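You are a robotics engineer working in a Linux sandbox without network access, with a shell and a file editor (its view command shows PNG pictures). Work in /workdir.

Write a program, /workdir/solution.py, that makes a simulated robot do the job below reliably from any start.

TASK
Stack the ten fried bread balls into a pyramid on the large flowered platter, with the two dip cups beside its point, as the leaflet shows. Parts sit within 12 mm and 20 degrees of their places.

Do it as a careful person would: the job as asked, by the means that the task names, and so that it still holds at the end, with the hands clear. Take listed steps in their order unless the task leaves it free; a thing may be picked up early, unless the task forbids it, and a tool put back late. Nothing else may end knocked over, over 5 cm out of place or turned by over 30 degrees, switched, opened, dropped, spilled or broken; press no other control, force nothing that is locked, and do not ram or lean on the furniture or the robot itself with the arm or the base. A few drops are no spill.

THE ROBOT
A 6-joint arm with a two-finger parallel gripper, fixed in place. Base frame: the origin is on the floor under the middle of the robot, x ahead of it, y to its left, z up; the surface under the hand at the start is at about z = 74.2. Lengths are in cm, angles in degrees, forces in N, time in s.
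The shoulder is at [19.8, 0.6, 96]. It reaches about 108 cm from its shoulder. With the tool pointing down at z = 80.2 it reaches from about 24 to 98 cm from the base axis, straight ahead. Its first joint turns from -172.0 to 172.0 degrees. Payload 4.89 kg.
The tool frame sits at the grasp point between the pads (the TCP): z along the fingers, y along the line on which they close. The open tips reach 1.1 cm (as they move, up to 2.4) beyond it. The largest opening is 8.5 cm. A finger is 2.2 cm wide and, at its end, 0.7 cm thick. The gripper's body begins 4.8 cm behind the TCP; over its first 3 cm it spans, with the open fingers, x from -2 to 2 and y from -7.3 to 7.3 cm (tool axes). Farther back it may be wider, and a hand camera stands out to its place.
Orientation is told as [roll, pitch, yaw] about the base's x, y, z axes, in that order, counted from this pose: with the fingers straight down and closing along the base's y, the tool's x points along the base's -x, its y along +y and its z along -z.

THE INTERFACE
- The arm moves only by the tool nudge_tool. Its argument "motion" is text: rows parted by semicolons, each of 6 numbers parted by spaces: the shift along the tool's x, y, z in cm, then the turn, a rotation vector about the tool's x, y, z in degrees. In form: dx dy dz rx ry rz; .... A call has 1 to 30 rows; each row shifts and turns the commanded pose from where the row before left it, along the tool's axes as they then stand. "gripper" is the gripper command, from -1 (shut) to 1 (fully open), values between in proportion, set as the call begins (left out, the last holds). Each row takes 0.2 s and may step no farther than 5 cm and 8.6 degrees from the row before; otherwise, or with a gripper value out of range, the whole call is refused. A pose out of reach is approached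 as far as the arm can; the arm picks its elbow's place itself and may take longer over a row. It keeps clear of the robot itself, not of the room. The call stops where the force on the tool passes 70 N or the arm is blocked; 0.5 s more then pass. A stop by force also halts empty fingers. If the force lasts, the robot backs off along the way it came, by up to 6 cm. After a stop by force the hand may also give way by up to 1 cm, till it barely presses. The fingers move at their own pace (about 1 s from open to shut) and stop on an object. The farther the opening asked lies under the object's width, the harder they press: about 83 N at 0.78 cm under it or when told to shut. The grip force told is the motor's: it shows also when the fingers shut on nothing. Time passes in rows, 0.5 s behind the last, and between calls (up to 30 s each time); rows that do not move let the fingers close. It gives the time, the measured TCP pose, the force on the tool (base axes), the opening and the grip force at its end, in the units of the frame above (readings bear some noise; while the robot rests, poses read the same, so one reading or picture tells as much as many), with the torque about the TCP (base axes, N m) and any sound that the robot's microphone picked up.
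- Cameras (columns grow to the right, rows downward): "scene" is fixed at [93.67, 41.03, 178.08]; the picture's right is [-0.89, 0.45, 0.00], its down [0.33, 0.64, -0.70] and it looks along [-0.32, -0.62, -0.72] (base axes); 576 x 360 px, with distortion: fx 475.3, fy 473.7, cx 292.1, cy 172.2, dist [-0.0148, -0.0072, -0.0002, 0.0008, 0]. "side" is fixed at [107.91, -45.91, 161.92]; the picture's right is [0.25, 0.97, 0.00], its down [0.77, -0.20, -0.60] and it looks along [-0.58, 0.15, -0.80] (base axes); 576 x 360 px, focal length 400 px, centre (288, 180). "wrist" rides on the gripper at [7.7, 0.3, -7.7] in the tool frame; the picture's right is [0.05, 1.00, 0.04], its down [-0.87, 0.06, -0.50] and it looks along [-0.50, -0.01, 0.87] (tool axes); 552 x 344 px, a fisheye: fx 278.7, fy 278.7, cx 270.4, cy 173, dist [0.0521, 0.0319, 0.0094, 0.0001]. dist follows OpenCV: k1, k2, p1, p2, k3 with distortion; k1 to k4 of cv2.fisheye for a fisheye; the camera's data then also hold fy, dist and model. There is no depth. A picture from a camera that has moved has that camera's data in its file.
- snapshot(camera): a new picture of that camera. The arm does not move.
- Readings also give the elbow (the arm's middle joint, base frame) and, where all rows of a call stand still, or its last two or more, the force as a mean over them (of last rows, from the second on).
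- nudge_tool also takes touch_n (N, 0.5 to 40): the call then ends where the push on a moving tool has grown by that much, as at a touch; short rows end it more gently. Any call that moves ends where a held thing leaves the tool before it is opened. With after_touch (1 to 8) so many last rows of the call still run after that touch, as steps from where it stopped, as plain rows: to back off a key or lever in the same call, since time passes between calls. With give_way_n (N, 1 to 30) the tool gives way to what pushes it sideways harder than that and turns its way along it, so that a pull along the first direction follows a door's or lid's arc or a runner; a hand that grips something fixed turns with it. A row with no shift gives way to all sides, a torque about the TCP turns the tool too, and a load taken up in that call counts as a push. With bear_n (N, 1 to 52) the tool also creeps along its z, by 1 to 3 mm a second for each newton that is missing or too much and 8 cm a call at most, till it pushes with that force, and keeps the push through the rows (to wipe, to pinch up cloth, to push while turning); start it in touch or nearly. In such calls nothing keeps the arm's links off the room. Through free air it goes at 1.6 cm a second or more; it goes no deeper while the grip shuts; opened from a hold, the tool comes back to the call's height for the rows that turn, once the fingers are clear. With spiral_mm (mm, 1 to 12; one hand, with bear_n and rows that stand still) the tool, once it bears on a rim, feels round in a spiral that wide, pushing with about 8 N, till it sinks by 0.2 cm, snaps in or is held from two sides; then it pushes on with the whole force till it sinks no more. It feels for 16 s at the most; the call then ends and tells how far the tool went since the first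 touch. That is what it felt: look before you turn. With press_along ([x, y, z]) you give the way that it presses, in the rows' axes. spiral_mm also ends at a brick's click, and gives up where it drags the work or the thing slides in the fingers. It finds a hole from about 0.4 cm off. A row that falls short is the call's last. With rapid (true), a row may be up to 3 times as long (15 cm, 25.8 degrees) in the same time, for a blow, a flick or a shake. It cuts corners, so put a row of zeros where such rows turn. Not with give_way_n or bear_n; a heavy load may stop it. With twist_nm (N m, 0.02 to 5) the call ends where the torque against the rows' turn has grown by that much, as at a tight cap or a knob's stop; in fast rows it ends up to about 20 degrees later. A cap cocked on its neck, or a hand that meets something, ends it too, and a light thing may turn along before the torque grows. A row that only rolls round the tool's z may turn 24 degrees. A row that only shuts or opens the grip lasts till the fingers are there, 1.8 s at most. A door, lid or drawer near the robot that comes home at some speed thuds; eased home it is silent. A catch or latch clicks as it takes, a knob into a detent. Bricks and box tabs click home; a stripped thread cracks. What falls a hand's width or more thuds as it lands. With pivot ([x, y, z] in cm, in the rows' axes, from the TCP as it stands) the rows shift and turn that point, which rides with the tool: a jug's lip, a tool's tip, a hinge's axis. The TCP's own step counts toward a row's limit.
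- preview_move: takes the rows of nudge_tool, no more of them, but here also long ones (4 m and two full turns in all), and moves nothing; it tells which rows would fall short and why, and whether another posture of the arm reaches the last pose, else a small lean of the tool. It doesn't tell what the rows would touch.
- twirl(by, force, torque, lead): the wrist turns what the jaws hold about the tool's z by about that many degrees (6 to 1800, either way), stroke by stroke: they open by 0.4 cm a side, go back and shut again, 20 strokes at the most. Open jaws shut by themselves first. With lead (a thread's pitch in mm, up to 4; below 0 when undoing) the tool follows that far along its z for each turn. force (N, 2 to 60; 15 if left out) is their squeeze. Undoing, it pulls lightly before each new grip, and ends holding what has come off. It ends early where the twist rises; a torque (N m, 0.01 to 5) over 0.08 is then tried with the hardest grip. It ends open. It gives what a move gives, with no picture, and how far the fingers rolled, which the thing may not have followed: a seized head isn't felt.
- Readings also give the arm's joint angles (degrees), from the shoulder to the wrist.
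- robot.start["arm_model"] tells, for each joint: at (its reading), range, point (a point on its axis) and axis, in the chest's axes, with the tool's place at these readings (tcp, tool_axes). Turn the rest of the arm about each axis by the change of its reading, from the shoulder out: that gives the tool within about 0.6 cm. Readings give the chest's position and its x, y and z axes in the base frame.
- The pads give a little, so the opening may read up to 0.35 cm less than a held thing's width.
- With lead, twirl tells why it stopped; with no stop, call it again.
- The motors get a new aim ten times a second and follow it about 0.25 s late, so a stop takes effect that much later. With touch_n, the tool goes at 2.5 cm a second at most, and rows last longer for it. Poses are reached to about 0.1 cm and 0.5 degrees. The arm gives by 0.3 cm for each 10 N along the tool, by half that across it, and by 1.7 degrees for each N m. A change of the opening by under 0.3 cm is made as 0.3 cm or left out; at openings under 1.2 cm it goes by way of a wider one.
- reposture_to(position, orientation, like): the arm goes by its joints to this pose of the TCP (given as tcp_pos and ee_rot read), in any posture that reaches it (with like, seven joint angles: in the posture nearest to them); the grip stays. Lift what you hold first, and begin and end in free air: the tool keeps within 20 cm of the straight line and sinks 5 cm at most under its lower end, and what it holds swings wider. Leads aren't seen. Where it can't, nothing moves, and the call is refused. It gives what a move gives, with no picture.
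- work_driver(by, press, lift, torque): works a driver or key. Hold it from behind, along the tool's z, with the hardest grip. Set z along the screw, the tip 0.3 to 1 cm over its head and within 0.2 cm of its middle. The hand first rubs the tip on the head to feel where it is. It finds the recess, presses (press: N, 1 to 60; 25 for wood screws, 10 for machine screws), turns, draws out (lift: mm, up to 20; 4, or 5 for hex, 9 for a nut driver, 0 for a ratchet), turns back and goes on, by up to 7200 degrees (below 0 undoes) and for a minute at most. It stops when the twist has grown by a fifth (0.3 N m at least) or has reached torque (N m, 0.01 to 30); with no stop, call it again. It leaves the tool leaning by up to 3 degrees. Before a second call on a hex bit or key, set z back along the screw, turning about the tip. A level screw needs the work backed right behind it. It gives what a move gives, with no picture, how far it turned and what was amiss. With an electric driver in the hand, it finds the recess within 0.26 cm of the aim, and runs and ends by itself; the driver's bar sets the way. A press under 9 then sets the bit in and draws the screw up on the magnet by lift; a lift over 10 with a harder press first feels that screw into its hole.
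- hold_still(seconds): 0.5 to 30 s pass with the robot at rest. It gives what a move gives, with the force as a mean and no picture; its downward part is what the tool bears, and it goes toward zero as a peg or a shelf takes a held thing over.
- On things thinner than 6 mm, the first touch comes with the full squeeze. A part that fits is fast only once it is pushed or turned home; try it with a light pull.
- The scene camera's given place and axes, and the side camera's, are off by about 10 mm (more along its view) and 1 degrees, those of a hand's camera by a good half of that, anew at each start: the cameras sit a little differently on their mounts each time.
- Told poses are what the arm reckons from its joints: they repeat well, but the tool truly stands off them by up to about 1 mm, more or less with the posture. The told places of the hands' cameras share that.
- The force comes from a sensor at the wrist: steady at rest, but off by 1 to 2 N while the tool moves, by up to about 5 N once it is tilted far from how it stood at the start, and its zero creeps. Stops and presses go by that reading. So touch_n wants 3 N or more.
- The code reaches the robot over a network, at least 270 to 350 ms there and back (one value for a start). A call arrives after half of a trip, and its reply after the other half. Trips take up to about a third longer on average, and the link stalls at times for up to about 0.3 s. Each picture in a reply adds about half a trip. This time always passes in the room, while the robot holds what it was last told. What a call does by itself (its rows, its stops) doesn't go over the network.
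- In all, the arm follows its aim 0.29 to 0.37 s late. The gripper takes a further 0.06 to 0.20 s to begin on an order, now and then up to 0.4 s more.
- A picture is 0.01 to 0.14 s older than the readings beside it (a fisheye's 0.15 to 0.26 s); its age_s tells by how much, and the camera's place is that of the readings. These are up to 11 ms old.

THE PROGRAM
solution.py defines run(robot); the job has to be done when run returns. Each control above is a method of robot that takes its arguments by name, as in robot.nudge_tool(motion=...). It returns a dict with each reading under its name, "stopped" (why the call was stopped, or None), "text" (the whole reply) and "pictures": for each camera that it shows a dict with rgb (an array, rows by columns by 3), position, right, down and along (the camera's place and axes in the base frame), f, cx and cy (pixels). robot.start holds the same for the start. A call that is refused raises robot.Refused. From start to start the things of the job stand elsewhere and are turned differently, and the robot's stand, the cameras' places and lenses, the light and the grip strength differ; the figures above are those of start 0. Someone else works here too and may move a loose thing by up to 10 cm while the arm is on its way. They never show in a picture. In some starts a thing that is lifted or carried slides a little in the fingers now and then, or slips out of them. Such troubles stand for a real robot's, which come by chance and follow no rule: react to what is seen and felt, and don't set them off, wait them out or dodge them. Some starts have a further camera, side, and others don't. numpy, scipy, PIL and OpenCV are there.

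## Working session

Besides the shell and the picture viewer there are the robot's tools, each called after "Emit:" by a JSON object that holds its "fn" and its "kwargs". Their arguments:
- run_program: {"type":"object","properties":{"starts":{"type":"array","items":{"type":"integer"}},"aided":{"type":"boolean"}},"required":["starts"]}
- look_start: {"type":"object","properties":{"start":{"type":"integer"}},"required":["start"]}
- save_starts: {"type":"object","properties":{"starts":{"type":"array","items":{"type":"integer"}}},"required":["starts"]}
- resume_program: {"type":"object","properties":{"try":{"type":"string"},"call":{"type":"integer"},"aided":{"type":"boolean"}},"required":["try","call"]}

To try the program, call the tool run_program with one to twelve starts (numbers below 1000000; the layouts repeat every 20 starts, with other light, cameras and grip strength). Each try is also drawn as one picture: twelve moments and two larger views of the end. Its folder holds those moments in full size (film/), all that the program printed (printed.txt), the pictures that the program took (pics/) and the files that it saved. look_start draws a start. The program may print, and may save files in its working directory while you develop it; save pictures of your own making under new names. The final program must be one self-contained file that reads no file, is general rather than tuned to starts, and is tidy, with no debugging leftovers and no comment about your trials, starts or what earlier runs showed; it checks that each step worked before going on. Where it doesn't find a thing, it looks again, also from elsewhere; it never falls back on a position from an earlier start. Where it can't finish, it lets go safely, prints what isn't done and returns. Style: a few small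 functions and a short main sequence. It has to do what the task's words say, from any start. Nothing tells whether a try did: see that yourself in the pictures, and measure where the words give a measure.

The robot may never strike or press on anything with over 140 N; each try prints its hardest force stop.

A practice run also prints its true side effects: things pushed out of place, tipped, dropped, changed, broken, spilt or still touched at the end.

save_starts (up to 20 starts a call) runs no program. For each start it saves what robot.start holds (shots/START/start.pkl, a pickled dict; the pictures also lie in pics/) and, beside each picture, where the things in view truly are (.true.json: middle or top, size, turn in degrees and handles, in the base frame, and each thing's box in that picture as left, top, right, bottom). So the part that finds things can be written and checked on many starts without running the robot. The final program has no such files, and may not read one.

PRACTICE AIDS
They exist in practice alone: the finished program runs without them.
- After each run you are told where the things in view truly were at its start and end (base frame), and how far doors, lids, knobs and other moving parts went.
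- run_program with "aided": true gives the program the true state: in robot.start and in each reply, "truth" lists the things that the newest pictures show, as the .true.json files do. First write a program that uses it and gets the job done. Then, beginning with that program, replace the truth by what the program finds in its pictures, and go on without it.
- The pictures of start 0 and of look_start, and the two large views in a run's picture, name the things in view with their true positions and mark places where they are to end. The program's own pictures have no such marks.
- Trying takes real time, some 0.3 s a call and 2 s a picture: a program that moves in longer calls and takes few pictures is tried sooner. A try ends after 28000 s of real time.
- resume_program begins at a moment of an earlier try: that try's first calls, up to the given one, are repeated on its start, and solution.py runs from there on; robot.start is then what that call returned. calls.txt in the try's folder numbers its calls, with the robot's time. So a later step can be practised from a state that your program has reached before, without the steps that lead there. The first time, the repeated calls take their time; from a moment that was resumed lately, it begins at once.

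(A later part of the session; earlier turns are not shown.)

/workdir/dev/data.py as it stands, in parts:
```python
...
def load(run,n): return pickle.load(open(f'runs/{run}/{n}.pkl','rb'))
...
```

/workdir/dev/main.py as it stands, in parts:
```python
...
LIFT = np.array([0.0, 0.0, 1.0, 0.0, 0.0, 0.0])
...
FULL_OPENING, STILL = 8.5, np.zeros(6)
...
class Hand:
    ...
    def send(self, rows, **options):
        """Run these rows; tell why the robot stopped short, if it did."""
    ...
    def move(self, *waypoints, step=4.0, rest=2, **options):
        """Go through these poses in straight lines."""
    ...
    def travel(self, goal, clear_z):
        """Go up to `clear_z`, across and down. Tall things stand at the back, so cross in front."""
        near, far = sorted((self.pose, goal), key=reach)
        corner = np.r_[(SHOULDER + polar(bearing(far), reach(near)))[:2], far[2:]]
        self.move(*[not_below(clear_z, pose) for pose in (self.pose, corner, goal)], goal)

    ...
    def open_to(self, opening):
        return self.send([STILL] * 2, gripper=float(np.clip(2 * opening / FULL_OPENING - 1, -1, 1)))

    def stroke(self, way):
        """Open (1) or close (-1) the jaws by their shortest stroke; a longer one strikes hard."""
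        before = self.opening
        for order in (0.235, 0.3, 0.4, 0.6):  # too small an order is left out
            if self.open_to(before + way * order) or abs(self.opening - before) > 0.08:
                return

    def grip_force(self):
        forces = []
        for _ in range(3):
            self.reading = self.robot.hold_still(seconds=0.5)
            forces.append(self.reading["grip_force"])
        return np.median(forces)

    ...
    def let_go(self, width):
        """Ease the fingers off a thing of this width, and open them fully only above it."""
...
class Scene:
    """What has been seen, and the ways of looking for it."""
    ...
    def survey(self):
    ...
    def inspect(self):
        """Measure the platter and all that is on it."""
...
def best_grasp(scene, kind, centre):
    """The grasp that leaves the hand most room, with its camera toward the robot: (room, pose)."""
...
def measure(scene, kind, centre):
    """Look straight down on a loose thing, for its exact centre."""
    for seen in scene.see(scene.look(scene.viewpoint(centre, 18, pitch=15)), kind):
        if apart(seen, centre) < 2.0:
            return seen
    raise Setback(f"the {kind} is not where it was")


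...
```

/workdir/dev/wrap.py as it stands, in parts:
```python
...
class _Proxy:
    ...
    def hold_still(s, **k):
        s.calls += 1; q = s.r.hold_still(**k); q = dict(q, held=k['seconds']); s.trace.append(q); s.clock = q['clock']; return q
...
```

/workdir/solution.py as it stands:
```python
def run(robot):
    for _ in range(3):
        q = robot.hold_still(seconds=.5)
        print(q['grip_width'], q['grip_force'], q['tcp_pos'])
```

Emit:
{"fn": "resume_program", "kwargs": {"try": "058_start129", "call": 186}}

```text
start 129: the program ran to its end; ended at 379 s after 3 calls; force stops 0; side effects: fried ball broken; fried ball is still touched; picture: runs/059_start129/film.png
truly, at the start (base frame, cm): fried bread ball middle [32.8, -66.7, 77.2], turned 2.0 degrees; fried bread ball middle [83.5, -25.1, 77.2], turned -39.0 degrees; fried bread ball middle [43.4, -68.1, 77.2], turned -111.0 degrees; fried bread ball middle [93.4, -21.0, 77.2], turned -20.0 degrees; fried bread ball middle [41.5, -59.4, 77.2], turned 117.0 degrees; fried bread ball middle [90.5, -13.7, 77.2], turned -57.0 degrees; fried bread ball middle [38.1, -54.7, 77.2], turned -96.0 degrees; fried bread ball middle [84.5, -13.6, 77.2], turned 162.0 degrees; fried bread ball middle [28.6, -60.9, 77.2], turned -143.0 degrees; fried bread ball middle [77.3, -17.7, 77.2], turned 58.0 degrees; tomato sauce cup middle [30.8, -37.0, 76.1], turned 106.0 degrees; mint chutney cup middle [72.8, -9.3, 76.1], turned 141.0 degrees; large flowered platter middle [58.5, -37.8, 75.5], turned -155.0 degrees; steel draining plate middle [36.8, -62.1, 75.4], turned 35.0 degrees
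truly, at the end (base frame, cm): fried bread ball middle [32.7, -66.8, 77.2], turned 1.0 degrees; fried bread ball middle [83.5, -25.1, 77.2], turned -39.0 degrees; fried bread ball middle [43.4, -68.1, 77.2], turned -111.0 degrees; fried bread ball middle [93.4, -21.0, 77.2], turned -20.0 degrees; fried bread ball middle [56.8, -39.6, 77.3], turned 148.0 degrees; fried bread ball middle [90.5, -13.7, 77.2], turned -57.0 degrees; fried bread ball middle [60.5, -42.2, 77.3], turned -125.0 degrees; fried bread ball middle [84.5, -13.6, 77.2], turned 162.0 degrees; fried bread ball middle [60.9, -37.7, 77.3], turned 123.0 degrees; fried bread ball middle [77.3, -17.7, 77.2], turned 58.0 degrees; tomato sauce cup middle [30.8, -37.0, 76.1], turned 106.0 degrees; mint chutney cup middle [72.8, -9.3, 76.1], turned 141.0 degrees; steel draining plate middle [36.8, -62.1, 75.4], turned 35.0 degrees; large flowered platter middle [58.5, -37.8, 75.5], turned -155.0 degrees
3.84 1.3 [32.7, -66.7, 78.51]
3.84 1.5 [32.7, -66.7, 78.51]
3.84 1.9 [32.7, -66.7, 78.51]
```

Emit:
{"fn": "resume_program", "kwargs": {"try": "058_start129", "call": 181}}

```text
start 129: the program ran to its end; ended at 373 s after 3 calls; force stops 0; side effects: fried ball broken; fried ball is still touched; picture: runs/060_start129/film.png
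truly, at the start (base frame, cm): fried bread ball middle [32.8, -66.7, 77.2], turned 2.0 degrees; fried bread ball middle [83.5, -25.1, 77.2], turned -39.0 degrees; fried bread ball middle [43.4, -68.1, 77.2], turned -111.0 degrees; fried bread ball middle [93.4, -21.0, 77.2], turned -20.0 degrees; fried bread ball middle [41.5, -59.4, 77.2], turned 117.0 degrees; fried bread ball middle [90.5, -13.7, 77.2], turned -57.0 degrees; fried bread ball middle [38.1, -54.7, 77.2], turned -96.0 degrees; fried bread ball middle [84.5, -13.6, 77.2], turned 162.0 degrees; fried bread ball middle [28.6, -60.9, 77.2], turned -143.0 degrees; fried bread ball middle [77.3, -17.7, 77.2], turned 58.0 degrees; tomato sauce cup middle [30.8, -37.0, 76.1], turned 106.0 degrees; mint chutney cup middle [72.8, -9.3, 76.1], turned 141.0 degrees; large flowered platter middle [58.5, -37.8, 75.5], turned -155.0 degrees; steel draining plate middle [36.8, -62.1, 75.4], turned 35.0 degrees
truly, at the end (base frame, cm): fried bread ball middle [32.7, -66.8, 77.2], turned 1.0 degrees; fried bread ball middle [83.5, -25.1, 77.2], turned -39.0 degrees; fried bread ball middle [43.4, -68.1, 77.2], turned -111.0 degrees; fried bread ball middle [93.4, -21.0, 77.2], turned -20.0 degrees; fried bread ball middle [56.8, -39.6, 77.3], turned 148.0 degrees; fried bread ball middle [90.5, -13.7, 77.2], turned -57.0 degrees; fried bread ball middle [60.5, -42.2, 77.3], turned -125.0 degrees; fried bread ball middle [84.5, -13.6, 77.2], turned 162.0 degrees; fried bread ball middle [60.9, -37.7, 77.3], turned 123.0 degrees; fried bread ball middle [77.3, -17.7, 77.2], turned 58.0 degrees; tomato sauce cup middle [30.8, -37.0, 76.1], turned 106.0 degrees; mint chutney cup middle [72.8, -9.3, 76.1], turned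 141.0 degrees; steel draining plate middle [36.8, -62.1, 75.4], turned 35.0 degrees; large flowered platter middle [58.5, -37.8, 75.5], turned -155.0 degrees
4.08 0.0 [32.68, -66.73, 78.49]
4.08 0.1 [32.68, -66.73, 78.49]
4.08 0.1 [32.68, -66.73, 78.49]
```

Emit:
{"fn": "resume_program", "kwargs": {"try": "058_start129", "call": 177}}

```text
start 129: the program ran to its end; ended at 367 s after 3 calls; force stops 0; side effects: fried ball is still touched; picture: runs/061_start129/film.png
truly, at the start (base frame, cm): fried bread ball middle [32.8, -66.7, 77.2], turned 2.0 degrees; fried bread ball middle [83.5, -25.1, 77.2], turned -39.0 degrees; fried bread ball middle [43.4, -68.1, 77.2], turned -111.0 degrees; fried bread ball middle [93.4, -21.0, 77.2], turned -20.0 degrees; fried bread ball middle [41.5, -59.4, 77.2], turned 117.0 degrees; fried bread ball middle [90.5, -13.7, 77.2], turned -57.0 degrees; fried bread ball middle [38.1, -54.7, 77.2], turned -96.0 degrees; fried bread ball middle [84.5, -13.6, 77.2], turned 162.0 degrees; fried bread ball middle [28.6, -60.9, 77.2], turned -143.0 degrees; fried bread ball middle [77.3, -17.7, 77.2], turned 58.0 degrees; tomato sauce cup middle [30.8, -37.0, 76.1], turned 106.0 degrees; mint chutney cup middle [72.8, -9.3, 76.1], turned 141.0 degrees; large flowered platter middle [58.5, -37.8, 75.5], turned -155.0 degrees; steel draining plate middle [36.8, -62.1, 75.4], turned 35.0 degrees
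truly, at the end (base frame, cm): fried bread ball middle [32.7, -66.8, 77.2], turned 2.0 degrees; fried bread ball middle [83.5, -25.1, 77.2], turned -39.0 degrees; fried bread ball middle [43.4, -68.1, 77.2], turned -111.0 degrees; fried bread ball middle [93.4, -21.0, 77.2], turned -20.0 degrees; fried bread ball middle [56.8, -39.6, 77.3], turned 148.0 degrees; fried bread ball middle [90.5, -13.7, 77.2], turned -57.0 degrees; fried bread ball middle [60.5, -42.2, 77.3], turned -125.0 degrees; fried bread ball middle [84.5, -13.6, 77.2], turned 162.0 degrees; fried bread ball middle [60.9, -37.7, 77.3], turned 123.0 degrees; fried bread ball middle [77.3, -17.7, 77.2], turned 58.0 degrees; tomato sauce cup middle [30.8, -37.0, 76.1], turned 106.0 degrees; mint chutney cup middle [72.8, -9.3, 76.1], turned 141.0 degrees; steel draining plate middle [36.8, -62.1, 75.4], turned 35.0 degrees; large flowered platter middle [58.5, -37.8, 75.5], turned -155.0 degrees
4.22 1.0 [32.69, -66.75, 78.56]
4.22 0.9 [32.69, -66.74, 78.56]
4.22 1.1 [32.69, -66.74, 78.56]
```

```bash
cd /workdir; cat > dev/x9.py <<'E'

def mk(robot):
    h=Hand.__new__(Hand); h.robot=robot; h.load=None; h.reading=robot.hold_still(seconds=.5); return h
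def run(robot):
    import pickle
    h=mk(robot); h.let_go(4.45); R=[]
    rng=np.random.default_rng(1)
    tiny=[np.array([0,0,.01,0,0,0])]
    def g(w,rows):
        a=h.reading; h.send(rows,gripper=float(2*w/8.5-1)); b=h.reading
        c=h.reading=robot.hold_still(seconds=.5)
        return [a['grip_width'],w,b['grip_width'],c['grip_width'],b['clock']-a['clock'],b['grip_force'],len(rows)]
    for k in range(24):
        h.open_to(6.5+rng.uniform(0,.3))
        for j in range(10):
            tiny[0]=-tiny[0]
            ask=(.235,.235,.3,.34,.45,.21)[k//2%6]
            R.append(g(h.opening-ask,[STILL]*2 if k%2 else tiny))
    pickle.dump(R,open('air.pkl','wb'))
    print(h.reading['text'])
E
cat dev/main.py dev/x9.py > solution.py
```

```text
(no output)
```

Emit:
{"fn": "resume_program", "kwargs": {"try": "058_start129", "call": 177}}

```text
start 129: the program ran to its end; ended at 1109 s after 510 calls; force stops 0; side effects: none; picture: runs/062_start129/film.png
truly, at the start (base frame, cm): fried bread ball middle [32.8, -66.7, 77.2], turned 2.0 degrees; fried bread ball middle [83.5, -25.1, 77.2], turned -39.0 degrees; fried bread ball middle [43.4, -68.1, 77.2], turned -111.0 degrees; fried bread ball middle [93.4, -21.0, 77.2], turned -20.0 degrees; fried bread ball middle [41.5, -59.4, 77.2], turned 117.0 degrees; fried bread ball middle [90.5, -13.7, 77.2], turned -57.0 degrees; fried bread ball middle [38.1, -54.7, 77.2], turned -96.0 degrees; fried bread ball middle [84.5, -13.6, 77.2], turned 162.0 degrees; fried bread ball middle [28.6, -60.9, 77.2], turned -143.0 degrees; fried bread ball middle [77.3, -17.7, 77.2], turned 58.0 degrees; tomato sauce cup middle [30.8, -37.0, 76.1], turned 106.0 degrees; mint chutney cup middle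 [72.8, -9.3, 76.1], turned 141.0 degrees; large flowered platter middle [58.5, -37.8, 75.5], turned -155.0 degrees; steel draining plate middle [36.8, -62.1, 75.4], turned 35.0 degrees
truly, at the end (base frame, cm): fried bread ball middle [32.7, -66.8, 77.2], turned 2.0 degrees; fried bread ball middle [83.5, -25.1, 77.2], turned -39.0 degrees; fried bread ball middle [43.4, -68.1, 77.2], turned -111.0 degrees; fried bread ball middle [93.4, -21.0, 77.2], turned -20.0 degrees; fried bread ball middle [56.8, -39.6, 77.3], turned 148.0 degrees; fried bread ball middle [90.5, -13.7, 77.2], turned -57.0 degrees; fried bread ball middle [60.5, -42.2, 77.3], turned -125.0 degrees; fried bread ball middle [84.5, -13.6, 77.2], turned 162.0 degrees; fried bread ball middle [60.9, -37.7, 77.3], turned 123.0 degrees; fried bread ball middle [77.3, -17.7, 77.2], turned 58.0 degrees; tomato sauce cup middle [30.8, -37.0, 76.1], turned 106.0 degrees; mint chutney cup middle [72.8, -9.3, 76.1], turned 141.0 degrees; steel draining plate middle [36.8, -62.1, 75.4], turned 35.0 degrees; large flowered platter middle [58.5, -37.8, 75.5], turned -155.0 degrees
clock: 1108.9
tcp_pos: [32.69, -66.73, 83.48]
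ee_rot: [-0.5, -0.2, -35.5]
wrist_force: [-0.2, -0.6, 0.7]
mean force: [-0.17, -0.63, 0.69]
moment: [0.07, 0.0, -0.05]
grip_width: 6.53
grip_force: 0.1
joint angles: [-78.9, 40.0, 0.0, 82.3, 122.7, 90.2, -43.4]
elbow: [12.01, -26.7, 128.6]
chest position: [-0.0, -0.01, 96.01]
chest axes: [[1.0, 0.0, 0.0], [0.0, 1.0, 0.0], [0.0, 0.0, 1.0]]
```

```bash
cd /workdir && python - <<'E'
import pickle,numpy as np
R=np.array(pickle.load(open('runs/062_start129/air.pkl','rb')))
for ask in (.21,.235,.3,.34,.45):
  for n in (2,1):
    S=R[(abs(R[:,0]-R[:,1]-ask)<.003)&(R[:,6]==n)]
    print(ask,n,' '.join('%.0f%s(%.1f)'%(100*(r[0]-r[2]),'>%.0f'%(100*(r[0]-r[3])) if abs(r[2]-r[3])>.015 else '',r[4]) for r in S))
E
```

```text
0.21 2 0(1.4) 0(1.4) 0(1.4) 0(1.4) 0(1.4) 0(1.4) 0(1.4) 0(1.4) 0(1.4) 0(1.4) 30(1.4) 0(1.4) 0(1.3) 0(1.4) 0(1.4) 0(1.4) 0(1.4) 0(1.4) 0(1.4) 0(1.4)
0.21 1 0(1.2) 0(1.2) 0(1.2) 0(1.2) 0(1.2) 0(1.2) 0(1.2) 0(1.2) 0(1.2) 0(1.2) 31(1.8) 27(1.7) 0(1.1) 0(1.2) 0(1.2) 0(1.2) 0(1.2) 0(1.2) 0(1.2) 0(1.3)
0.235 2 30(1.4) 34(1.4) 27(1.5) 31(1.4) 31(1.3) 30(1.4) 27(1.4) 34(1.5) 28(1.3) 30(1.4) 27(1.3) 34(1.4) 31(1.4) 27(1.4) 34(1.4) 27(1.3) 31(1.4) 30(1.4) 31(1.4) 27(1.4) 28(1.4) 34(1.4) 30(1.4) 27(1.4) 34(1.4) 28(1.4) 34(1.4) 27(1.3) 30(1.4) 28(1.4) 27(1.3) 31(1.3) 30(1.4) 31(1.4) 31(1.4) 30(1.4) 31(1.4) 27(1.4) 34(1.4) 27(1.4)
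0.235 1 31(1.8) 27(1.2) 34(1.9) 27(1.8) 31(1.8) 30(1.9) 31(1.8) 27(1.8) 34(1.8) 27(1.8) 28(1.8) 34(1.8) 27(1.8) 30(1.1) 28(1.8) 34(1.9) 27(1.8) 30(1.3) 31(1.9) 31(1.8) 0(1.2) 0(1.1) 0(1.2) 0(1.2) 0(1.3) 0(1.2) 0(1.2) 0(1.2) 0(1.2) 0(1.2) 27(1.8) 31(1.9) 30(1.8) 31(1.8) 27(1.8) 34(1.8) 27(1.7) 31(1.8) 31(1.8) 30(1.8)
0.3 2 27(1.4) 30(1.4) 28(1.3) 34(1.4) 30(1.4) 27(1.4) 34(1.3) 28(1.4) 34(1.3) 27(2.0) 31(1.4) 27(1.4) 34(1.4) 30(1.3) 28(1.4) 34(1.4) 27(1.5) 30(1.4) 31(1.4) 31(1.4)
0.3 1 31(1.8) 31(2.0) 30(1.9) 27(1.9) 34(1.8) 28(1.8) 30(1.8) 27(1.8) 34(1.8) 28(1.9) 27(1.2) 34(1.8) 28(1.8) 34(1.8) 27(1.9) 30(1.9) 28(1.8) 34(1.8) 27(1.8) 30(1.8)
0.34 2 30(1.4) 27(1.4) 34(1.4) 28(1.5) 30(1.4) 34(1.4) 38(1.4) 30(1.4) 31(1.4) 27(1.5) 28(1.5) 34(1.4) 27(1.3) 30(1.4) 34(1.4) 38(1.4) 30(1.4) 31(1.4) 27(1.4) 34(1.5)
0.34 1 28(1.9) 34(1.8) 27(1.8) 30(1.8) 31(1.9) 31(1.9) 27(1.9) 34(1.8) 27(1.8) 31(1.8) 28(1.9) 34(1.8) 27(1.8) 30(1.8) 28(1.9) 34(1.8) 27(1.8) 30(1.9) 31(1.8) 31(1.8)
0.45 2 41(1.6) 40(1.4) 38(1.6) 41(1.6) 40(1.5) 41(1.5) 38(1.6) 40(1.5) 45(1.6) 47(1.6) 41(1.6) 38(1.6) 40(1.6) 41(1.6) 41(1.6) 37(1.7) 41(1.4) 41(1.6) 44(1.6) 48(1.6)
0.45 1 48(1.5) 40(1.4) 38(1.4) 41(1.7) 40(1.3) 41(1.4) 38(1.4) 40(1.4) 41(1.4) 41(1.2) 41(1.4) 41(1.4) 37(1.4) 41(1.5) 41(1.5) 40(1.4) 38(1.4) 41(1.4) 40(1.4) 41(1.4)
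```

```bash
cd /workdir; cat > dev/x10.py <<'E'

def mk(robot):
    h=Hand.__new__(Hand); h.robot=robot; h.load=None; h.reading=robot.start; return h
def run(robot):
    h=mk(robot)
    def st(way=-1,f=True):
        t=h.reading['clock']; h.stroke(way); r=h.reading
        print('%.2f%s(%.1fs)'%(h.opening,'!' if r['stopped'] else '',r['clock']-t),'F %.1f'%h.grip_force() if f else '',end=' | ')
    h.open_to(START); print(h.opening,end=' | ')
    st(f=False); st(); st()
    if h.grip_force()<1: st()
E
(cat dev/main.py dev/x10.py; echo "START=4.8") > solution.py
```

```text
(no output)
```

Emit:
{"fn": "resume_program", "kwargs": {"try": "058_start129", "call": 171}}

```text
start 129: the program ran to its end; ended at 372 s after 13 calls; force stops 0; side effects: fried ball is still touched; picture: runs/063_start129/film.png
truly, at the start (base frame, cm): fried bread ball middle [32.8, -66.7, 77.2], turned 2.0 degrees; fried bread ball middle [83.5, -25.1, 77.2], turned -39.0 degrees; fried bread ball middle [43.4, -68.1, 77.2], turned -111.0 degrees; fried bread ball middle [93.4, -21.0, 77.2], turned -20.0 degrees; fried bread ball middle [41.5, -59.4, 77.2], turned 117.0 degrees; fried bread ball middle [90.5, -13.7, 77.2], turned -57.0 degrees; fried bread ball middle [38.1, -54.7, 77.2], turned -96.0 degrees; fried bread ball middle [84.5, -13.6, 77.2], turned 162.0 degrees; fried bread ball middle [28.6, -60.9, 77.2], turned -143.0 degrees; fried bread ball middle [77.3, -17.7, 77.2], turned 58.0 degrees; tomato sauce cup middle [30.8, -37.0, 76.1], turned 106.0 degrees; mint chutney cup middle [72.8, -9.3, 76.1], turned 141.0 degrees; large flowered platter middle [58.5, -37.8, 75.5], turned -155.0 degrees; steel draining plate middle [36.8, -62.1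, 75.4], turned 35.0 degrees
truly, at the end (base frame, cm): fried bread ball middle [32.7, -66.8, 77.2], turned 2.0 degrees; fried bread ball middle [83.5, -25.1, 77.2], turned -39.0 degrees; fried bread ball middle [43.4, -68.1, 77.2], turned -111.0 degrees; fried bread ball middle [93.4, -21.0, 77.2], turned -20.0 degrees; fried bread ball middle [56.8, -39.6, 77.3], turned 148.0 degrees; fried bread ball middle [90.5, -13.7, 77.2], turned -57.0 degrees; fried bread ball middle [60.5, -42.2, 77.3], turned -125.0 degrees; fried bread ball middle [84.5, -13.6, 77.2], turned 162.0 degrees; fried bread ball middle [60.9, -37.7, 77.3], turned 123.0 degrees; fried bread ball middle [77.3, -17.7, 77.2], turned 58.0 degrees; tomato sauce cup middle [30.8, -37.0, 76.1], turned 106.0 degrees; mint chutney cup middle [72.8, -9.3, 76.1], turned 141.0 degrees; steel draining plate middle [36.8, -62.1, 75.4], turned 35.0 degrees; large flowered platter middle [58.5, -37.8, 75.5], turned -155.0 degrees
4.83 | 4.52(1.4s)  | 4.25(1.4s) F 0.8 | 4.05(1.6s) F 2.3 |
```

```bash
cd /workdir && for d in runs/052_start*; do echo $d; grep "   grip" $d/log.txt | sed -E 's/pose.*//; s/ +grip//' | head -10 | tr '\n' '|'; echo; done; cat dev/x5.py | head -40
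```

```text
runs/052_start44
 0.44 0.13 -0.16 -0.40 F 2.9 max 3.1 | 0.43 0.12 -0.17 -0.41 F 3.5 max 3.7 | 0.43 0.12 -0.17 -0.41 F 3.5 max 3.8 | 0.43 0.12 -0.17 -0.41 F 2.7 max 2.9 | 0.48 0.19 -0.10 -0.36 F 2.4 max 2.6 | 0.43 0.12 -0.12 -0.58 F 5.6 max 5.9 | 0.43 0.12 -0.17 -0.46 F 2.8 max 3.3 | 0.43 0.12 -0.17 -0.46 F 2.8 max 3.2 | 0.43 0.12 -0.17 -0.41 F 3.2 max 3.6 | 0.43 0.12 -0.17 -0.41 F 2.8 max 3.0 |
runs/052_start80
 0.42 0.16 -0.14 -0.34 F 2.2 max 2.6 | 0.42 0.16 -0.14 -0.34 F 2.2 max 2.5 | 0.42 0.16 -0.14 -0.34 F 2.1 max 2.6 | 0.42 0.16 -0.14 -0.37 F 2.0 max 2.3 | 0.42 0.16 -0.14 -0.34 F 2.4 max 3.3 | 0.42 0.16 -0.14 -0.34 F 1.8 max 2.0 | 0.42 0.09 -0.14 -0.37 F 2.1 max 2.6 | 0.42 0.16 -0.14 -0.34 F 2.2 max 2.6 | 0.42 0.16 -0.14 -0.37 F 1.7 max 2.0 | 0.39 0.09 -0.14 -0.37 F 2.5 max 3.0 |
runs/052_start81
 0.38 0.07 -0.17 -0.41 F 2.9 max 3.1 | 0.47 0.15 -0.13 -0.46 F 3.2 max 4.0 | 0.38 0.11 -0.17 -0.41 F 2.6 max 2.8 | 0.38 0.11 -0.17 -0.41 F 2.8 max 3.0 | 0.48 0.16 -0.08 -0.36 F 2.8 max 3.1 | 0.39 0.12 -0.16 -0.40 F 3.0 max 3.7 | 0.39 0.12 -0.16 -0.40 F 2.8 max 3.0 | 0.39 0.12 -0.16 -0.40 F 2.3 max 2.5 | 0.38 0.11 -0.17 -0.34! -0.65 F 3.5 max 3.8 | 0.39 0.12 -0.20 -0.45 F 4.2 max 4.6 |
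runs/052_start82
 0.37 0.12 -0.14 -0.39 F 3.9 max 4.1 | 0.48 0.19 -0.10 -0.35 F 4.2 max 4.8 | 0.40 0.12 -0.14 -0.35 F 4.6 max 4.8 | 0.37 0.12 -0.14 -0.35 F 5.0 max 5.6 | 0.37 0.12 -0.17 -0.39 F 4.1 max 4.5 | 0.48 0.19 -0.10 -0.35 F 4.5 max 4.6 | 0.40 0.12 -0.14 -0.35 F 3.9 max 4.1 | 0.48 0.19 -0.06 -0.32 F 3.4 max 3.6 | 0.40 0.12 -0.14 -0.39 F 4.0 max 4.4 | 0.47 0.18 -0.11 -0.36 F 3.8 max 4.2 |
runs/052_start83
 0.49 0.18 -0.13 -0.36 F 2.2 max 2.6 | 0.48 0.17 -0.14 -0.37 F 1.9 max 2.2 | 0.48 0.17 -0.14 -0.37 F 2.5 max 3.2 | 0.48 0.17 -0.14 -0.37 F 2.3 max 2.7 | 0.48 0.17 -0.14 -0.41 -0.65 F 3.5 max 4.4 | 0.48 0.17 -0.14 -0.37 F 1.8 max 2.1 | 0.48 0.17 -0.14 -0.37 F 2.2 max 2.4 | 0.48 0.17 -0.14 -0.37 F 2.4 max 2.8 | 0.48 0.17 -0.14 -0.41 F 2.0 max 2.3 | 0.48 0.17 -0.14 -0.41 F 1.5 max 1.6 |
runs/052_start85
 0.39 0.11 -0.14 -0.37 F 4.0 max 4.1 | 0.50 0.19 -0.09 -0.34 F 3.0 max 3.3 | 0.47 0.14 -0.09 -0.31 F 3.8 max 4.0 | 0.47 0.14 -0.09 -0.34 F 3.1 max 3.6 | 0.50 0.19 -0.09 -0.31 F 3.1 max 3.3 | 0.47 0.19 -0.09 -0.31 F 3.5 max 3.9 | 0.47 0.14 -0.09 -0.31 F 3.5 max 3.9 | 0.47 0.14 -0.09 -0.34 F 3.5 max 3.7 | 0.50 0.19 -0.06 -0.31 F 3.6 max 3.7 | 0.47 0.19 -0.09 -0.31 F 3.1 max 3.5 |
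runs/052_start87
 0.42 0.13 -0.10 -0.29 F 3.3 max 3.4 | 0.41 0.12 -0.11 -0.30 F 2.7 max 2.9 | 0.51 0.18 -0.10 -0.29 F 2.1 max 2.7 | 0.42 0.13 -0.14 -0.34 F 2.5 max 2.8 | 0.42 0.13 -0.10 -0.29 F 3.0 max 3.2 | 0.41 0.12 -0.11 -0.30 F 2.7 max 3.2 | 0.42 0.13 -0.10 -0.34 F 2.3 max 2.6 | 0.42 0.13 -0.10 -0.29 F 3.2 max 3.5 | 0.41 0.12 -0.15 -0.35 F 2.5 max 2.6 | 0.42 0.13 -0.10 -0.29 F 3.2 max 3.7 |
runs/052_start91
 0.44 0.16 -0.08 -0.08! F 3.9 max 6.4 | 0.44 0.16 -0.04 -0.12 F 3.2 max 3.5 | 0.40 0.12 -0.12 -0.20 F 2.9 max 3.3 | 0.44 0.16 -0.08 0.44! F 2.5 max 3.2 | 0.44 0.16 -0.04 F 2.2 max 2.4 | 0.39 0.11 -0.09 -0.21 F 3.2 max 3.3 | 0.44 0.16 -0.08 -0.20 F 2.7 max 2.8 | 0.44 0.16 -0.08 -0.16! F 4.0 max 6.0 | 0.44 0.16 -0.04 F 2.5 max 2.8 | 0.44 0.12 -0.08 -0.16 F 3.2 max 3.5 |

def run(robot):
    import contextlib
    with open('log.txt','w') as f, contextlib.redirect_stdout(f): _x(robot)
def _x(robot):
    h=Hand(robot); s=Scene(h); s.survey(); s.inspect(); D=s.size; print('D %.2f'%D)
    balls=sorted(s.loose['ball'],key=lambda b:apart(b,SHOULDER)); n=[0]
    def g(w,one):
        n[0]+=1
        h.send([np.array([0,0,0,0,0,.2*(-1)**n[0]])] if one else [STILL]*2,gripper=float(2*w/8.5-1)); r=h.reading
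        return '%.2f%s:%.0f'%(h.opening-D,'!' if r['stopped'] else '',r['grip_force'])
    for k,(b,(ask,one)) in enumerate(zip(balls,((.27,1),(.34,1),(.22,1),(.22,0),(.38,1),(.38,0)))):
        b=measure(s,'ball',b); p=best_grasp(s,'ball',b)[1]; h.open_to(D+1.3); h.travel(p,p[2]+6); out='ask %.2f one %d'%(ask,one)
        for i in range(6):
            h.open_to(D+1.1); h.open_to(D+.5); h.stroke(-1); h.stroke(-1); t=h.reading['clock']
            out+=' | %.2f '%(h.opening-D)+g(h.opening-ask,one); t=h.reading['clock']-t
            f=h.grip_force(); out+=' %.2f:%.1f'%(robot.hold_still(seconds=.5)['grip_width']-D,f)
        print(out,'t %.1f'%t); h.let_go(D)
    out='air'
    for ask in (.08,.1,.12,.14,.16,.18,.2,.22,.24,.28,.32,.36,.38,.4,.42,.46,.5):
        h.open_to(D+1.1); h.open_to(D); w=h.opening; g(w-ask,0); out+=' %.2f>%.2f,%.2f'%(ask,w-h.opening,w-robot.hold_still(seconds=.5)['grip_width'])
    print(out)
```

```bash
cd /workdir; cat > dev/x11.py <<'E'

def run(robot):
    import pickle
    h=Hand(robot); s=Scene(h); s.survey(); s.inspect(); D=s.size
    balls=sorted(s.loose['ball'],key=reach)[:8]; R=[]; rng=np.random.default_rng(int(D*1000))
    def g(k,i,ask):
        a=h.reading; h.open_to(h.opening-ask); b=h.reading
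        c=robot.hold_still(seconds=.5); d=h.reading=robot.hold_still(seconds=.5)
        F=(c['grip_force']+d['grip_force'])/2
        R.append([k,i,ask,a['grip_width'],b['grip_width'],d['grip_width'],b['clock']-a['clock'],b['grip_force'],F,bool(b['stopped']),D])
        return F
    for k,b in enumerate(balls):
        try:
            b=measure(s,'ball',b); p=best_grasp(s,'ball',b)[1]; h.open_to(D+1.3); h.travel(p,p[2]+6); W=D
            for i in range(24):
                h.open_to(W+.9); h.open_to(W+rng.uniform(0,.3))
                ask=(.1,.13,.16,.19,.235,.235)[i%6]; F=0
                for n in range(6):
                    F=g(k,i,ask if F>.45 else .235)
                    if F>2.3: break
                W=.6*W+.4*(h.opening+.33) if F>2.3 else W
                h.stroke(1); h.stroke(1)
                if W<D-.7: break
            h.let_go(D)
        except Setback as e: print(e); h.open_to(8); h.move(h.pose+8*LIFT)
        pickle.dump(R,open('grips.pkl','wb'))
E
cat dev/main.py dev/x11.py > solution.py
```

```text
(no output)
```

Emit:
{"fn": "run_program", "kwargs": {"starts": [129,63,75,46,91,81], "aided": true}}

```text
start 129: the program ran to its end; ended at 3807 s after 2563 calls; force stops 0; side effects: fried ball broken; fried ball broken; fried ball broken; fried ball broken; fried ball broken; fried ball broken; picture: runs/064_start129/film.png
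truly, at the start (base frame, cm): fried bread ball middle [32.8, -66.7, 77.2], turned 2.0 degrees; fried bread ball middle [83.5, -25.1, 77.2], turned -39.0 degrees; fried bread ball middle [43.4, -68.1, 77.2], turned -111.0 degrees; fried bread ball middle [93.4, -21.0, 77.2], turned -20.0 degrees; fried bread ball middle [41.5, -59.4, 77.2], turned 117.0 degrees; fried bread ball middle [90.5, -13.7, 77.2], turned -57.0 degrees; fried bread ball middle [38.1, -54.7, 77.2], turned -96.0 degrees; fried bread ball middle [84.5, -13.6, 77.2], turned 162.0 degrees; fried bread ball middle [28.6, -60.9, 77.2], turned -143.0 degrees; fried bread ball middle [77.3, -17.7, 77.2], turned 58.0 degrees; tomato sauce cup middle [30.8, -37.0, 76.1], turned 106.0 degrees; mint chutney cup middle [72.8, -9.3, 76.1], turned 141.0 degrees; large flowered platter middle [58.5, -37.8, 75.5], turned -155.0 degrees; steel draining plate middle [36.8, -62.1, 75.4], turned 35.0 degrees
truly, at the end (base frame, cm): fried bread ball middle [33.1, -66.7, 77.2], turned 0.0 degrees; fried bread ball middle [83.7, -25.3, 77.2], turned -36.0 degrees; fried bread ball middle [43.4, -68.3, 77.2], turned -111.0 degrees; fried bread ball middle [93.4, -21.0, 77.2], turned -20.0 degrees; fried bread ball middle [41.6, -59.5, 77.2], turned 114.0 degrees; fried bread ball middle [90.5, -13.7, 77.2], turned -57.0 degrees; fried bread ball middle [38.1, -54.7, 77.2], turned -96.0 degrees; fried bread ball middle [84.6, -13.6, 77.2], turned 166.0 degrees; fried bread ball middle [28.7, -61.0, 77.2], turned -144.0 degrees; fried bread ball middle [77.3, -17.9, 77.2], turned 54.0 degrees; tomato sauce cup middle [30.8, -37.0, 76.1], turned 106.0 degrees; mint chutney cup middle [72.8, -9.3, 76.1], turned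 141.0 degrees; steel draining plate middle [86.4, -18.9, 75.4], turned 32.0 degrees; platter leaflet middle [84.4, -53.3, 87.1], turned -154.0 degrees; large flowered platter middle [58.5, -37.8, 75.5], turned -155.0 degrees; rice dumpling middle [122.1, -3.6, 76.6], turned -116.0 degrees

start 63: the program ran to its end; ended at 4270 s after 2965 calls; force stops 0; side effects: none; picture: runs/064_start63/film.png
truly, at the start (base frame, cm): fried bread ball middle [12.2, -57.4, 75.8], turned -59.0 degrees; fried bread ball middle [74.0, -22.2, 75.8], turned 161.0 degrees; fried bread ball middle [24.1, -59.2, 75.8], turned -10.0 degrees; fried bread ball middle [83.2, -20.4, 75.8], turned 162.0 degrees; fried bread ball middle [27.6, -51.5, 75.8], turned 134.0 degrees; fried bread ball middle [83.6, -12.8, 75.8], turned -14.0 degrees; fried bread ball middle [21.6, -45.8, 75.8], turned 159.0 degrees; fried bread ball middle [76.1, -13.5, 75.8], turned -108.0 degrees; fried bread ball middle [14.1, -47.8, 75.8], turned -166.0 degrees; fried bread ball middle [69.9, -17.2, 75.8], turned 9.0 degrees; tomato sauce cup middle [35.5, -21.9, 74.7], turned 148.0 degrees; mint chutney cup middle [58.1, -8.3, 74.7], turned 107.0 degrees; steel draining plate middle [77.4, -17.8, 73.7], turned 29.0 degrees; large flowered platter middle [50.0, -35.9, 74.1], turned -114.0 degrees
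truly, at the end (base frame, cm): fried bread ball middle [12.6, -57.3, 75.8], turned -69.0 degrees; fried bread ball middle [74.2, -22.2, 75.8], turned 165.0 degrees; fried bread ball middle [24.3, -59.6, 75.8], turned -9.0 degrees; fried bread ball middle [83.2, -20.4, 75.8], turned 162.0 degrees; fried bread ball middle [27.9, -51.7, 75.8], turned 141.0 degrees; fried bread ball middle [83.6, -12.8, 75.8], turned -14.0 degrees; fried bread ball middle [21.7, -45.9, 75.8], turned 170.0 degrees; fried bread ball middle [76.4, -13.6, 75.8], turned -98.0 degrees; fried bread ball middle [14.2, -47.9, 75.8], turned -159.0 degrees; fried bread ball middle [70.2, -17.2, 75.8], turned 3.0 degrees; tomato sauce cup middle [35.5, -21.9, 74.7], turned 148.0 degrees; mint chutney cup middle [58.1, -8.3, 74.7], turned 107.0 degrees; steel draining plate middle [77.5, -17.8, 73.7], turned 29.0 degrees; large flowered platter middle [50.0, -35.9, 74.1], turned -114.0 degrees; platter leaflet middle [67.3, -59.8, 87.0], turned -143.0 degrees; rice dumpling middle [108.8, -1.8, 75.3], turned -111.0 degrees

start 75: the program ran to its end; ended at 3761 s after 2509 calls; force stops 0; side effects: fried ball broken; fried ball broken; fried ball broken; fried ball broken; fried ball broken; picture: runs/064_start75/film.png
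truly, at the start (base frame, cm): fried bread ball middle [38.1, -46.7, 77.0], turned -8.0 degrees; fried bread ball middle [89.4, -2.2, 77.0], turned 23.0 degrees; fried bread ball middle [44.8, -41.2, 77.0], turned -42.0 degrees; fried bread ball middle [93.7, 3.3, 77.0], turned 133.0 degrees; fried bread ball middle [43.9, -35.2, 77.0], turned -71.0 degrees; fried bread ball middle [88.7, 11.3, 77.0], turned 117.0 degrees; fried bread ball middle [34.4, -33.8, 77.0], turned -120.0 degrees; fried bread ball middle [81.3, 6.5, 77.0], turned 32.0 degrees; fried bread ball middle [32.7, -40.7, 77.0], turned 133.0 degrees; fried bread ball middle [82.4, 0.2, 77.0], turned -3.0 degrees; tomato sauce cup middle [63.4, 13.7, 76.0], turned 161.0 degrees; mint chutney cup middle [39.4, -17.3, 76.0], turned 120.0 degrees; steel draining plate middle [38.4, -40.6, 75.0], turned 64.0 degrees; large flowered platter middle [62.5, -19.3, 75.4], turned -142.0 degrees
truly, at the end (base frame, cm): fried bread ball middle [38.3, -46.6, 77.0], turned -19.0 degrees; fried bread ball middle [89.5, -2.2, 77.0], turned 23.0 degrees; fried bread ball middle [45.0, -41.4, 77.0], turned -43.0 degrees; fried bread ball middle [93.7, 3.3, 77.0], turned 133.0 degrees; fried bread ball middle [44.1, -35.4, 77.0], turned -73.0 degrees; fried bread ball middle [88.9, 11.2, 77.0], turned 121.0 degrees; fried bread ball middle [34.5, -33.8, 77.0], turned -118.0 degrees; fried bread ball middle [81.5, 6.4, 77.0], turned 28.0 degrees; fried bread ball middle [32.8, -40.8, 77.0], turned 137.0 degrees; fried bread ball middle [82.3, -0.1, 77.0], turned -7.0 degrees; tomato sauce cup middle [63.4, 13.7, 76.0], turned 161.0 degrees; mint chutney cup middle [39.4, -17.3, 76.0], turned 120.0 degrees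; steel draining plate middle [87.1, 3.0, 75.0], turned 57.0 degrees; rice dumpling middle [101.9, 38.2, 76.4], turned 157.0 degrees; rice dumpling middle [107.5, 35.4, 76.4], turned -79.0 degrees; rice dumpling middle [113.2, 32.6, 76.4], turned 45.0 degrees

start 46: the program ran to its end; ended at 2866 s after 1958 calls; force stops 0; side effects: fried ball broken; fried ball broken; fried ball broken; fried ball broken; fried ball broken; fried ball broken; picture: runs/064_start46/film.png
truly, at the start (base frame, cm): fried bread ball middle [33.8, -58.0, 77.0], turned 98.0 degrees; fried bread ball middle [91.0, -14.2, 77.0], turned -56.0 degrees; fried bread ball middle [43.0, -56.7, 77.0], turned 47.0 degrees; fried bread ball middle [97.0, -11.0, 77.0], turned 26.0 degrees; fried bread ball middle [47.7, -50.5, 77.0], turned -111.0 degrees; fried bread ball middle [93.2, -2.5, 77.0], turned 159.0 degrees; fried bread ball middle [40.3, -44.2, 77.0], turned 81.0 degrees; fried bread ball middle [87.2, -3.6, 77.0], turned 43.0 degrees; fried bread ball middle [34.1, -47.3, 77.0], turned 33.0 degrees; fried bread ball middle [82.4, -8.6, 77.0], turned 150.0 degrees; tomato sauce cup middle [70.1, -4.0, 75.9], turned -11.0 degrees; mint chutney cup middle [48.4, -23.2, 75.9], turned 172.0 degrees; large flowered platter middle [67.4, -32.7, 75.3], turned -140.0 degrees
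truly, at the end (base frame, cm): fried bread ball middle [34.0, -58.3, 77.0], turned 91.0 degrees; fried bread ball middle [91.3, -14.4, 77.0], turned -46.0 degrees; fried bread ball middle [43.2, -57.0, 77.0], turned 46.0 degrees; fried bread ball middle [97.2, -11.0, 77.0], turned 26.0 degrees; fried bread ball middle [48.0, -50.8, 77.0], turned -118.0 degrees; fried bread ball middle [93.4, -2.6, 77.0], turned 159.0 degrees; fried bread ball middle [40.6, -44.5, 77.0], turned 84.0 degrees; fried bread ball middle [87.4, -3.6, 77.0], turned 46.0 degrees; fried bread ball middle [34.3, -47.5, 77.0], turned 32.0 degrees; fried bread ball middle [82.7, -8.8, 77.0], turned 146.0 degrees; tomato sauce cup middle [70.1, -4.0, 75.9], turned -11.0 degrees; mint chutney cup middle [48.4, -23.2, 75.9], turned 172.0 degrees; steel draining plate middle [90.0, -8.4, 75.0], turned 41.0 degrees; large flowered platter middle [67.4, -32.7, 75.3], turned -140.0 degrees; rice dumpling middle [113.7, 19.8, 76.5], turned 156.0 degrees; platter leaflet middle [85.3, -56.4, 88.5], turned -142.0 degrees

start 91: the program ran to its end; ended at 4106 s after 2779 calls; force stops 0; side effects: none; picture: runs/064_start91/film.png
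truly, at the start (base frame, cm): fried bread ball middle [63.2, -44.8, 76.4], turned -65.0 degrees; fried bread ball middle [100.9, 11.6, 76.4], turned -154.0 degrees; fried bread ball middle [69.8, -43.9, 76.4], turned -180.0 degrees; fried bread ball middle [103.2, 20.5, 76.4], turned -49.0 degrees; fried bread ball middle [70.0, -33.5, 76.4], turned 145.0 degrees; fried bread ball middle [94.8, 25.2, 76.4], turned -110.0 degrees; fried bread ball middle [61.9, -35.6, 76.4], turned -47.0 degrees; fried bread ball middle [91.8, 17.9, 76.4], turned 84.0 degrees; fried bread ball middle [58.5, -40.6, 76.4], turned 45.0 degrees; fried bread ball middle [94.8, 11.6, 76.4], turned -127.0 degrees; tomato sauce cup middle [58.4, -8.1, 75.3], turned 149.0 degrees; mint chutney cup middle [80.2, 16.2, 75.3], turned 63.0 degrees; steel draining plate middle [65.0, -40.7, 74.5], turned 67.0 degrees
truly, at the end (base frame, cm): fried bread ball middle [63.2, -44.8, 76.4], turned -68.0 degrees; fried bread ball middle [100.9, 11.5, 76.4], turned -154.0 degrees; fried bread ball middle [69.9, -44.0, 76.4], turned 176.0 degrees; fried bread ball middle [103.2, 20.5, 76.4], turned -49.0 degrees; fried bread ball middle [70.0, -33.5, 76.4], turned 142.0 degrees; fried bread ball middle [94.9, 25.2, 76.4], turned -109.0 degrees; fried bread ball middle [61.9, -35.5, 76.4], turned -44.0 degrees; fried bread ball middle [91.8, 17.8, 76.4], turned 84.0 degrees; fried bread ball middle [58.5, -40.7, 76.4], turned 40.0 degrees; fried bread ball middle [94.8, 11.7, 76.4], turned -128.0 degrees; tomato sauce cup middle [58.4, -8.1, 75.3], turned 149.0 degrees; mint chutney cup middle [80.2, 16.2, 75.3], turned 63.0 degrees; steel draining plate middle [97.6, 17.5, 74.5], turned 84.0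 degrees; rice dumpling middle [113.6, 49.3, 75.9], turned 167.0 degrees; rice dumpling middle [119.7, 47.5, 75.9], turned -69.0 degrees; rice dumpling middle [115.5, 55.5, 75.9], turned 136.0 degrees

start 81: the program ran to its end; ended at 3357 s after 2393 calls; force stops 0; side effects: fried ball broken; fried ball broken; fried ball broken; fried ball broken; fried ball broken; fried ball broken; picture: runs/064_start81/film.png
truly, at the start (base frame, cm): fried bread ball middle [40.9, -42.9, 76.1], turned -135.0 degrees; fried bread ball middle [72.0, 18.1, 76.1], turned -158.0 degrees; fried bread ball middle [48.4, -40.5, 76.1], turned 159.0 degrees; fried bread ball middle [78.2, 19.3, 76.1], turned 65.0 degrees; fried bread ball middle [46.5, -31.4, 76.1], turned 77.0 degrees; fried bread ball middle [74.0, 27.3, 76.1], turned -33.0 degrees; fried bread ball middle [41.4, -29.2, 76.1], turned -31.0 degrees; fried bread ball middle [67.5, 27.0, 76.1], turned -156.0 degrees; fried bread ball middle [37.0, -36.0, 76.1], turned -93.0 degrees; fried bread ball middle [65.7, 19.4, 76.1], turned -34.0 degrees; tomato sauce cup middle [30.0, -21.1, 75.1], turned -136.0 degrees; mint chutney cup middle [50.9, 11.3, 75.1], turned 43.0 degrees; large flowered platter middle [57.9, -7.1, 74.5], turned -109.0 degrees; platter leaflet middle [82.5, -27.2, 86.4], turned -115.0 degrees; steel draining plate middle [42.0, -36.6, 74.4], turned 52.0 degrees
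truly, at the end (base frame, cm): fried bread ball middle [40.9, -42.8, 76.1], turned -134.0 degrees; fried bread ball middle [72.0, 18.0, 76.1], turned -158.0 degrees; fried bread ball middle [48.5, -40.5, 76.1], turned 162.0 degrees; fried bread ball middle [78.2, 19.3, 76.1], turned 65.0 degrees; fried bread ball middle [46.6, -31.4, 76.1], turned 82.0 degrees; fried bread ball middle [74.0, 27.3, 76.1], turned -33.0 degrees; fried bread ball middle [41.6, -29.2, 76.1], turned -32.0 degrees; fried bread ball middle [67.5, 26.9, 76.1], turned -158.0 degrees; fried bread ball middle [37.1, -36.0, 76.1], turned -93.0 degrees; fried bread ball middle [65.9, 19.6, 76.1], turned -32.0 degrees; tomato sauce cup middle [30.0, -21.1, 75.1], turned -136.0 degrees; mint chutney cup middle [50.9, 11.3, 75.1], turned 43.0 degrees; steel draining plate middle [72.0, 22.8, 74.4], turned 45.0 degrees; large flowered platter middle [57.9, -7.1, 74.5], turned -109.0 degrees; rice dumpling middle [90.7, 50.1, 75.7], turned 113.0 degrees; rice dumpling middle [102.2, 42.4, 75.7], turned 32.0 degrees
```

```bash
cd /workdir && cp dev/main.py solution.py; python - <<'E'
import pickle,numpy as np,glob
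for f in sorted(glob.glob('runs/064*/grips.pkl')):
    R=np.array(pickle.load(open(f,'rb')),float); print(f,len(R),'stops',R[:,9].sum())
    F0=np.r_[0,R[:-1,8]]*np.r_[0,R[1:,1]==R[:-1,1]]
    for ask in (.1,.13,.16,.19,.235):
        m=(R[:,2]==ask)&(F0>.45); S=R[m]; d=S[:,3]-S[:,5]
        print('  contact',ask,'n',len(S),'!',int(S[:,9].sum()),'moved',np.histogram(d,[-9,-.02,.02,.08,.15,.22,.29,.36,9])[0])
    m=(F0<=.45)&((R[:,8]>.45)|(R[:,9]>0)); S=R[m]; print('  first n',len(S),'!',int(S[:,9].sum()),np.histogram(S[:,3]-S[:,5],[-9,-.02,.02,.08,.15,.22,.29,.36,9])[0])
E
```

```text
runs/064_start129/grips.pkl 612 stops 124.0
  contact 0.1 n 99 ! 2 moved [ 1 93  4  1  0  0  0  0]
  contact 0.13 n 101 ! 19 moved [ 0 71 20  6  3  1  0  0]
  contact 0.16 n 83 ! 52 moved [ 0 23 22 33  4  1  0  0]
  contact 0.19 n 57 ! 39 moved [ 0  0  3 32 15  6  0  1]
  contact 0.235 n 65 ! 8 moved [ 0  0  0  7 43 14  0  1]
  first n 165 ! 4 [  0   0   0   1  12 136  16   0]
runs/064_start46/grips.pkl 471 stops 113.0
  contact 0.1 n 77 ! 1 moved [ 0 72  1  0  2  2  0  0]
  contact 0.13 n 83 ! 25 moved [ 1 44 18 16  1  3  0  0]
  contact 0.16 n 57 ! 40 moved [ 1  5  5 34  9  2  1  0]
  contact 0.19 n 54 ! 36 moved [ 0  0  0 28 20  4  1  1]
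  contact 0.235 n 49 ! 9 moved [ 0  0  0  3 17 27  2  0]
  first n 120 ! 2 [ 0  0  0  0 17 65 38  0]
runs/064_start63/grips.pkl 702 stops 166.0
  contact 0.1 n 141 ! 8 moved [  0 132   7   1   1   0   0   0]
  contact 0.13 n 108 ! 33 moved [ 4 74 23  7  0  0  0  0]
  contact 0.16 n 78 ! 68 moved [ 3  1 31 29 13  0  1  0]
  contact 0.19 n 52 ! 31 moved [ 3  0  5 24 17  3  0  0]
  contact 0.235 n 86 ! 18 moved [ 1  0  1 20 53  9  2  0]
  first n 201 ! 8 [  0   0   0   2  16 156  27   0]
runs/064_start75/grips.pkl 575 stops 116.0
  contact 0.1 n 127 ! 0 moved [  0 127   0   0   0   0   0   0]
  contact 0.13 n 83 ! 25 moved [ 0 49  5 13  9  6  1  0]
  contact 0.16 n 61 ! 44 moved [ 0  5  5 22 21  4  1  3]
  contact 0.19 n 42 ! 15 moved [ 0  0  1  7 19 14  1  0]
  contact 0.235 n 68 ! 10 moved [ 0  0  0  2 35 26  5  0]
  first n 173 ! 22 [ 0  0  0  1 15 98 57  2]
runs/064_start81/grips.pkl 531 stops 52.0
  contact 0.1 n 100 ! 0 moved [ 0 96  0  0  2  1  1  0]
  contact 0.13 n 104 ! 9 moved [ 0 91  3  1  5  2  2  0]
  contact 0.16 n 49 ! 25 moved [ 0  4  0 20  5  7  8  5]
  contact 0.19 n 31 ! 6 moved [ 0  0  0  3  6 13  5  4]
  contact 0.235 n 48 ! 3 moved [ 0  0  0  0  9 28 10  1]
  first n 179 ! 9 [  0   0   0   0   6 112  60   1]
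runs/064_start91/grips.pkl 641 stops 108.0
  contact 0.1 n 104 ! 0 moved [  2 101   1   0   0   0   0   0]
  contact 0.13 n 78 ! 10 moved [ 1 60 15  2  0  0  0  0]
  contact 0.16 n 68 ! 31 moved [ 0 28 25 15  0  0  0  0]
  contact 0.19 n 36 ! 31 moved [ 1  1  7 25  1  0  1  0]
  contact 0.235 n 57 ! 22 moved [ 0  0  2 30 24  1  0  0]
  first n 196 ! 14 [  0   0   0   5  81 109   1   0]
```

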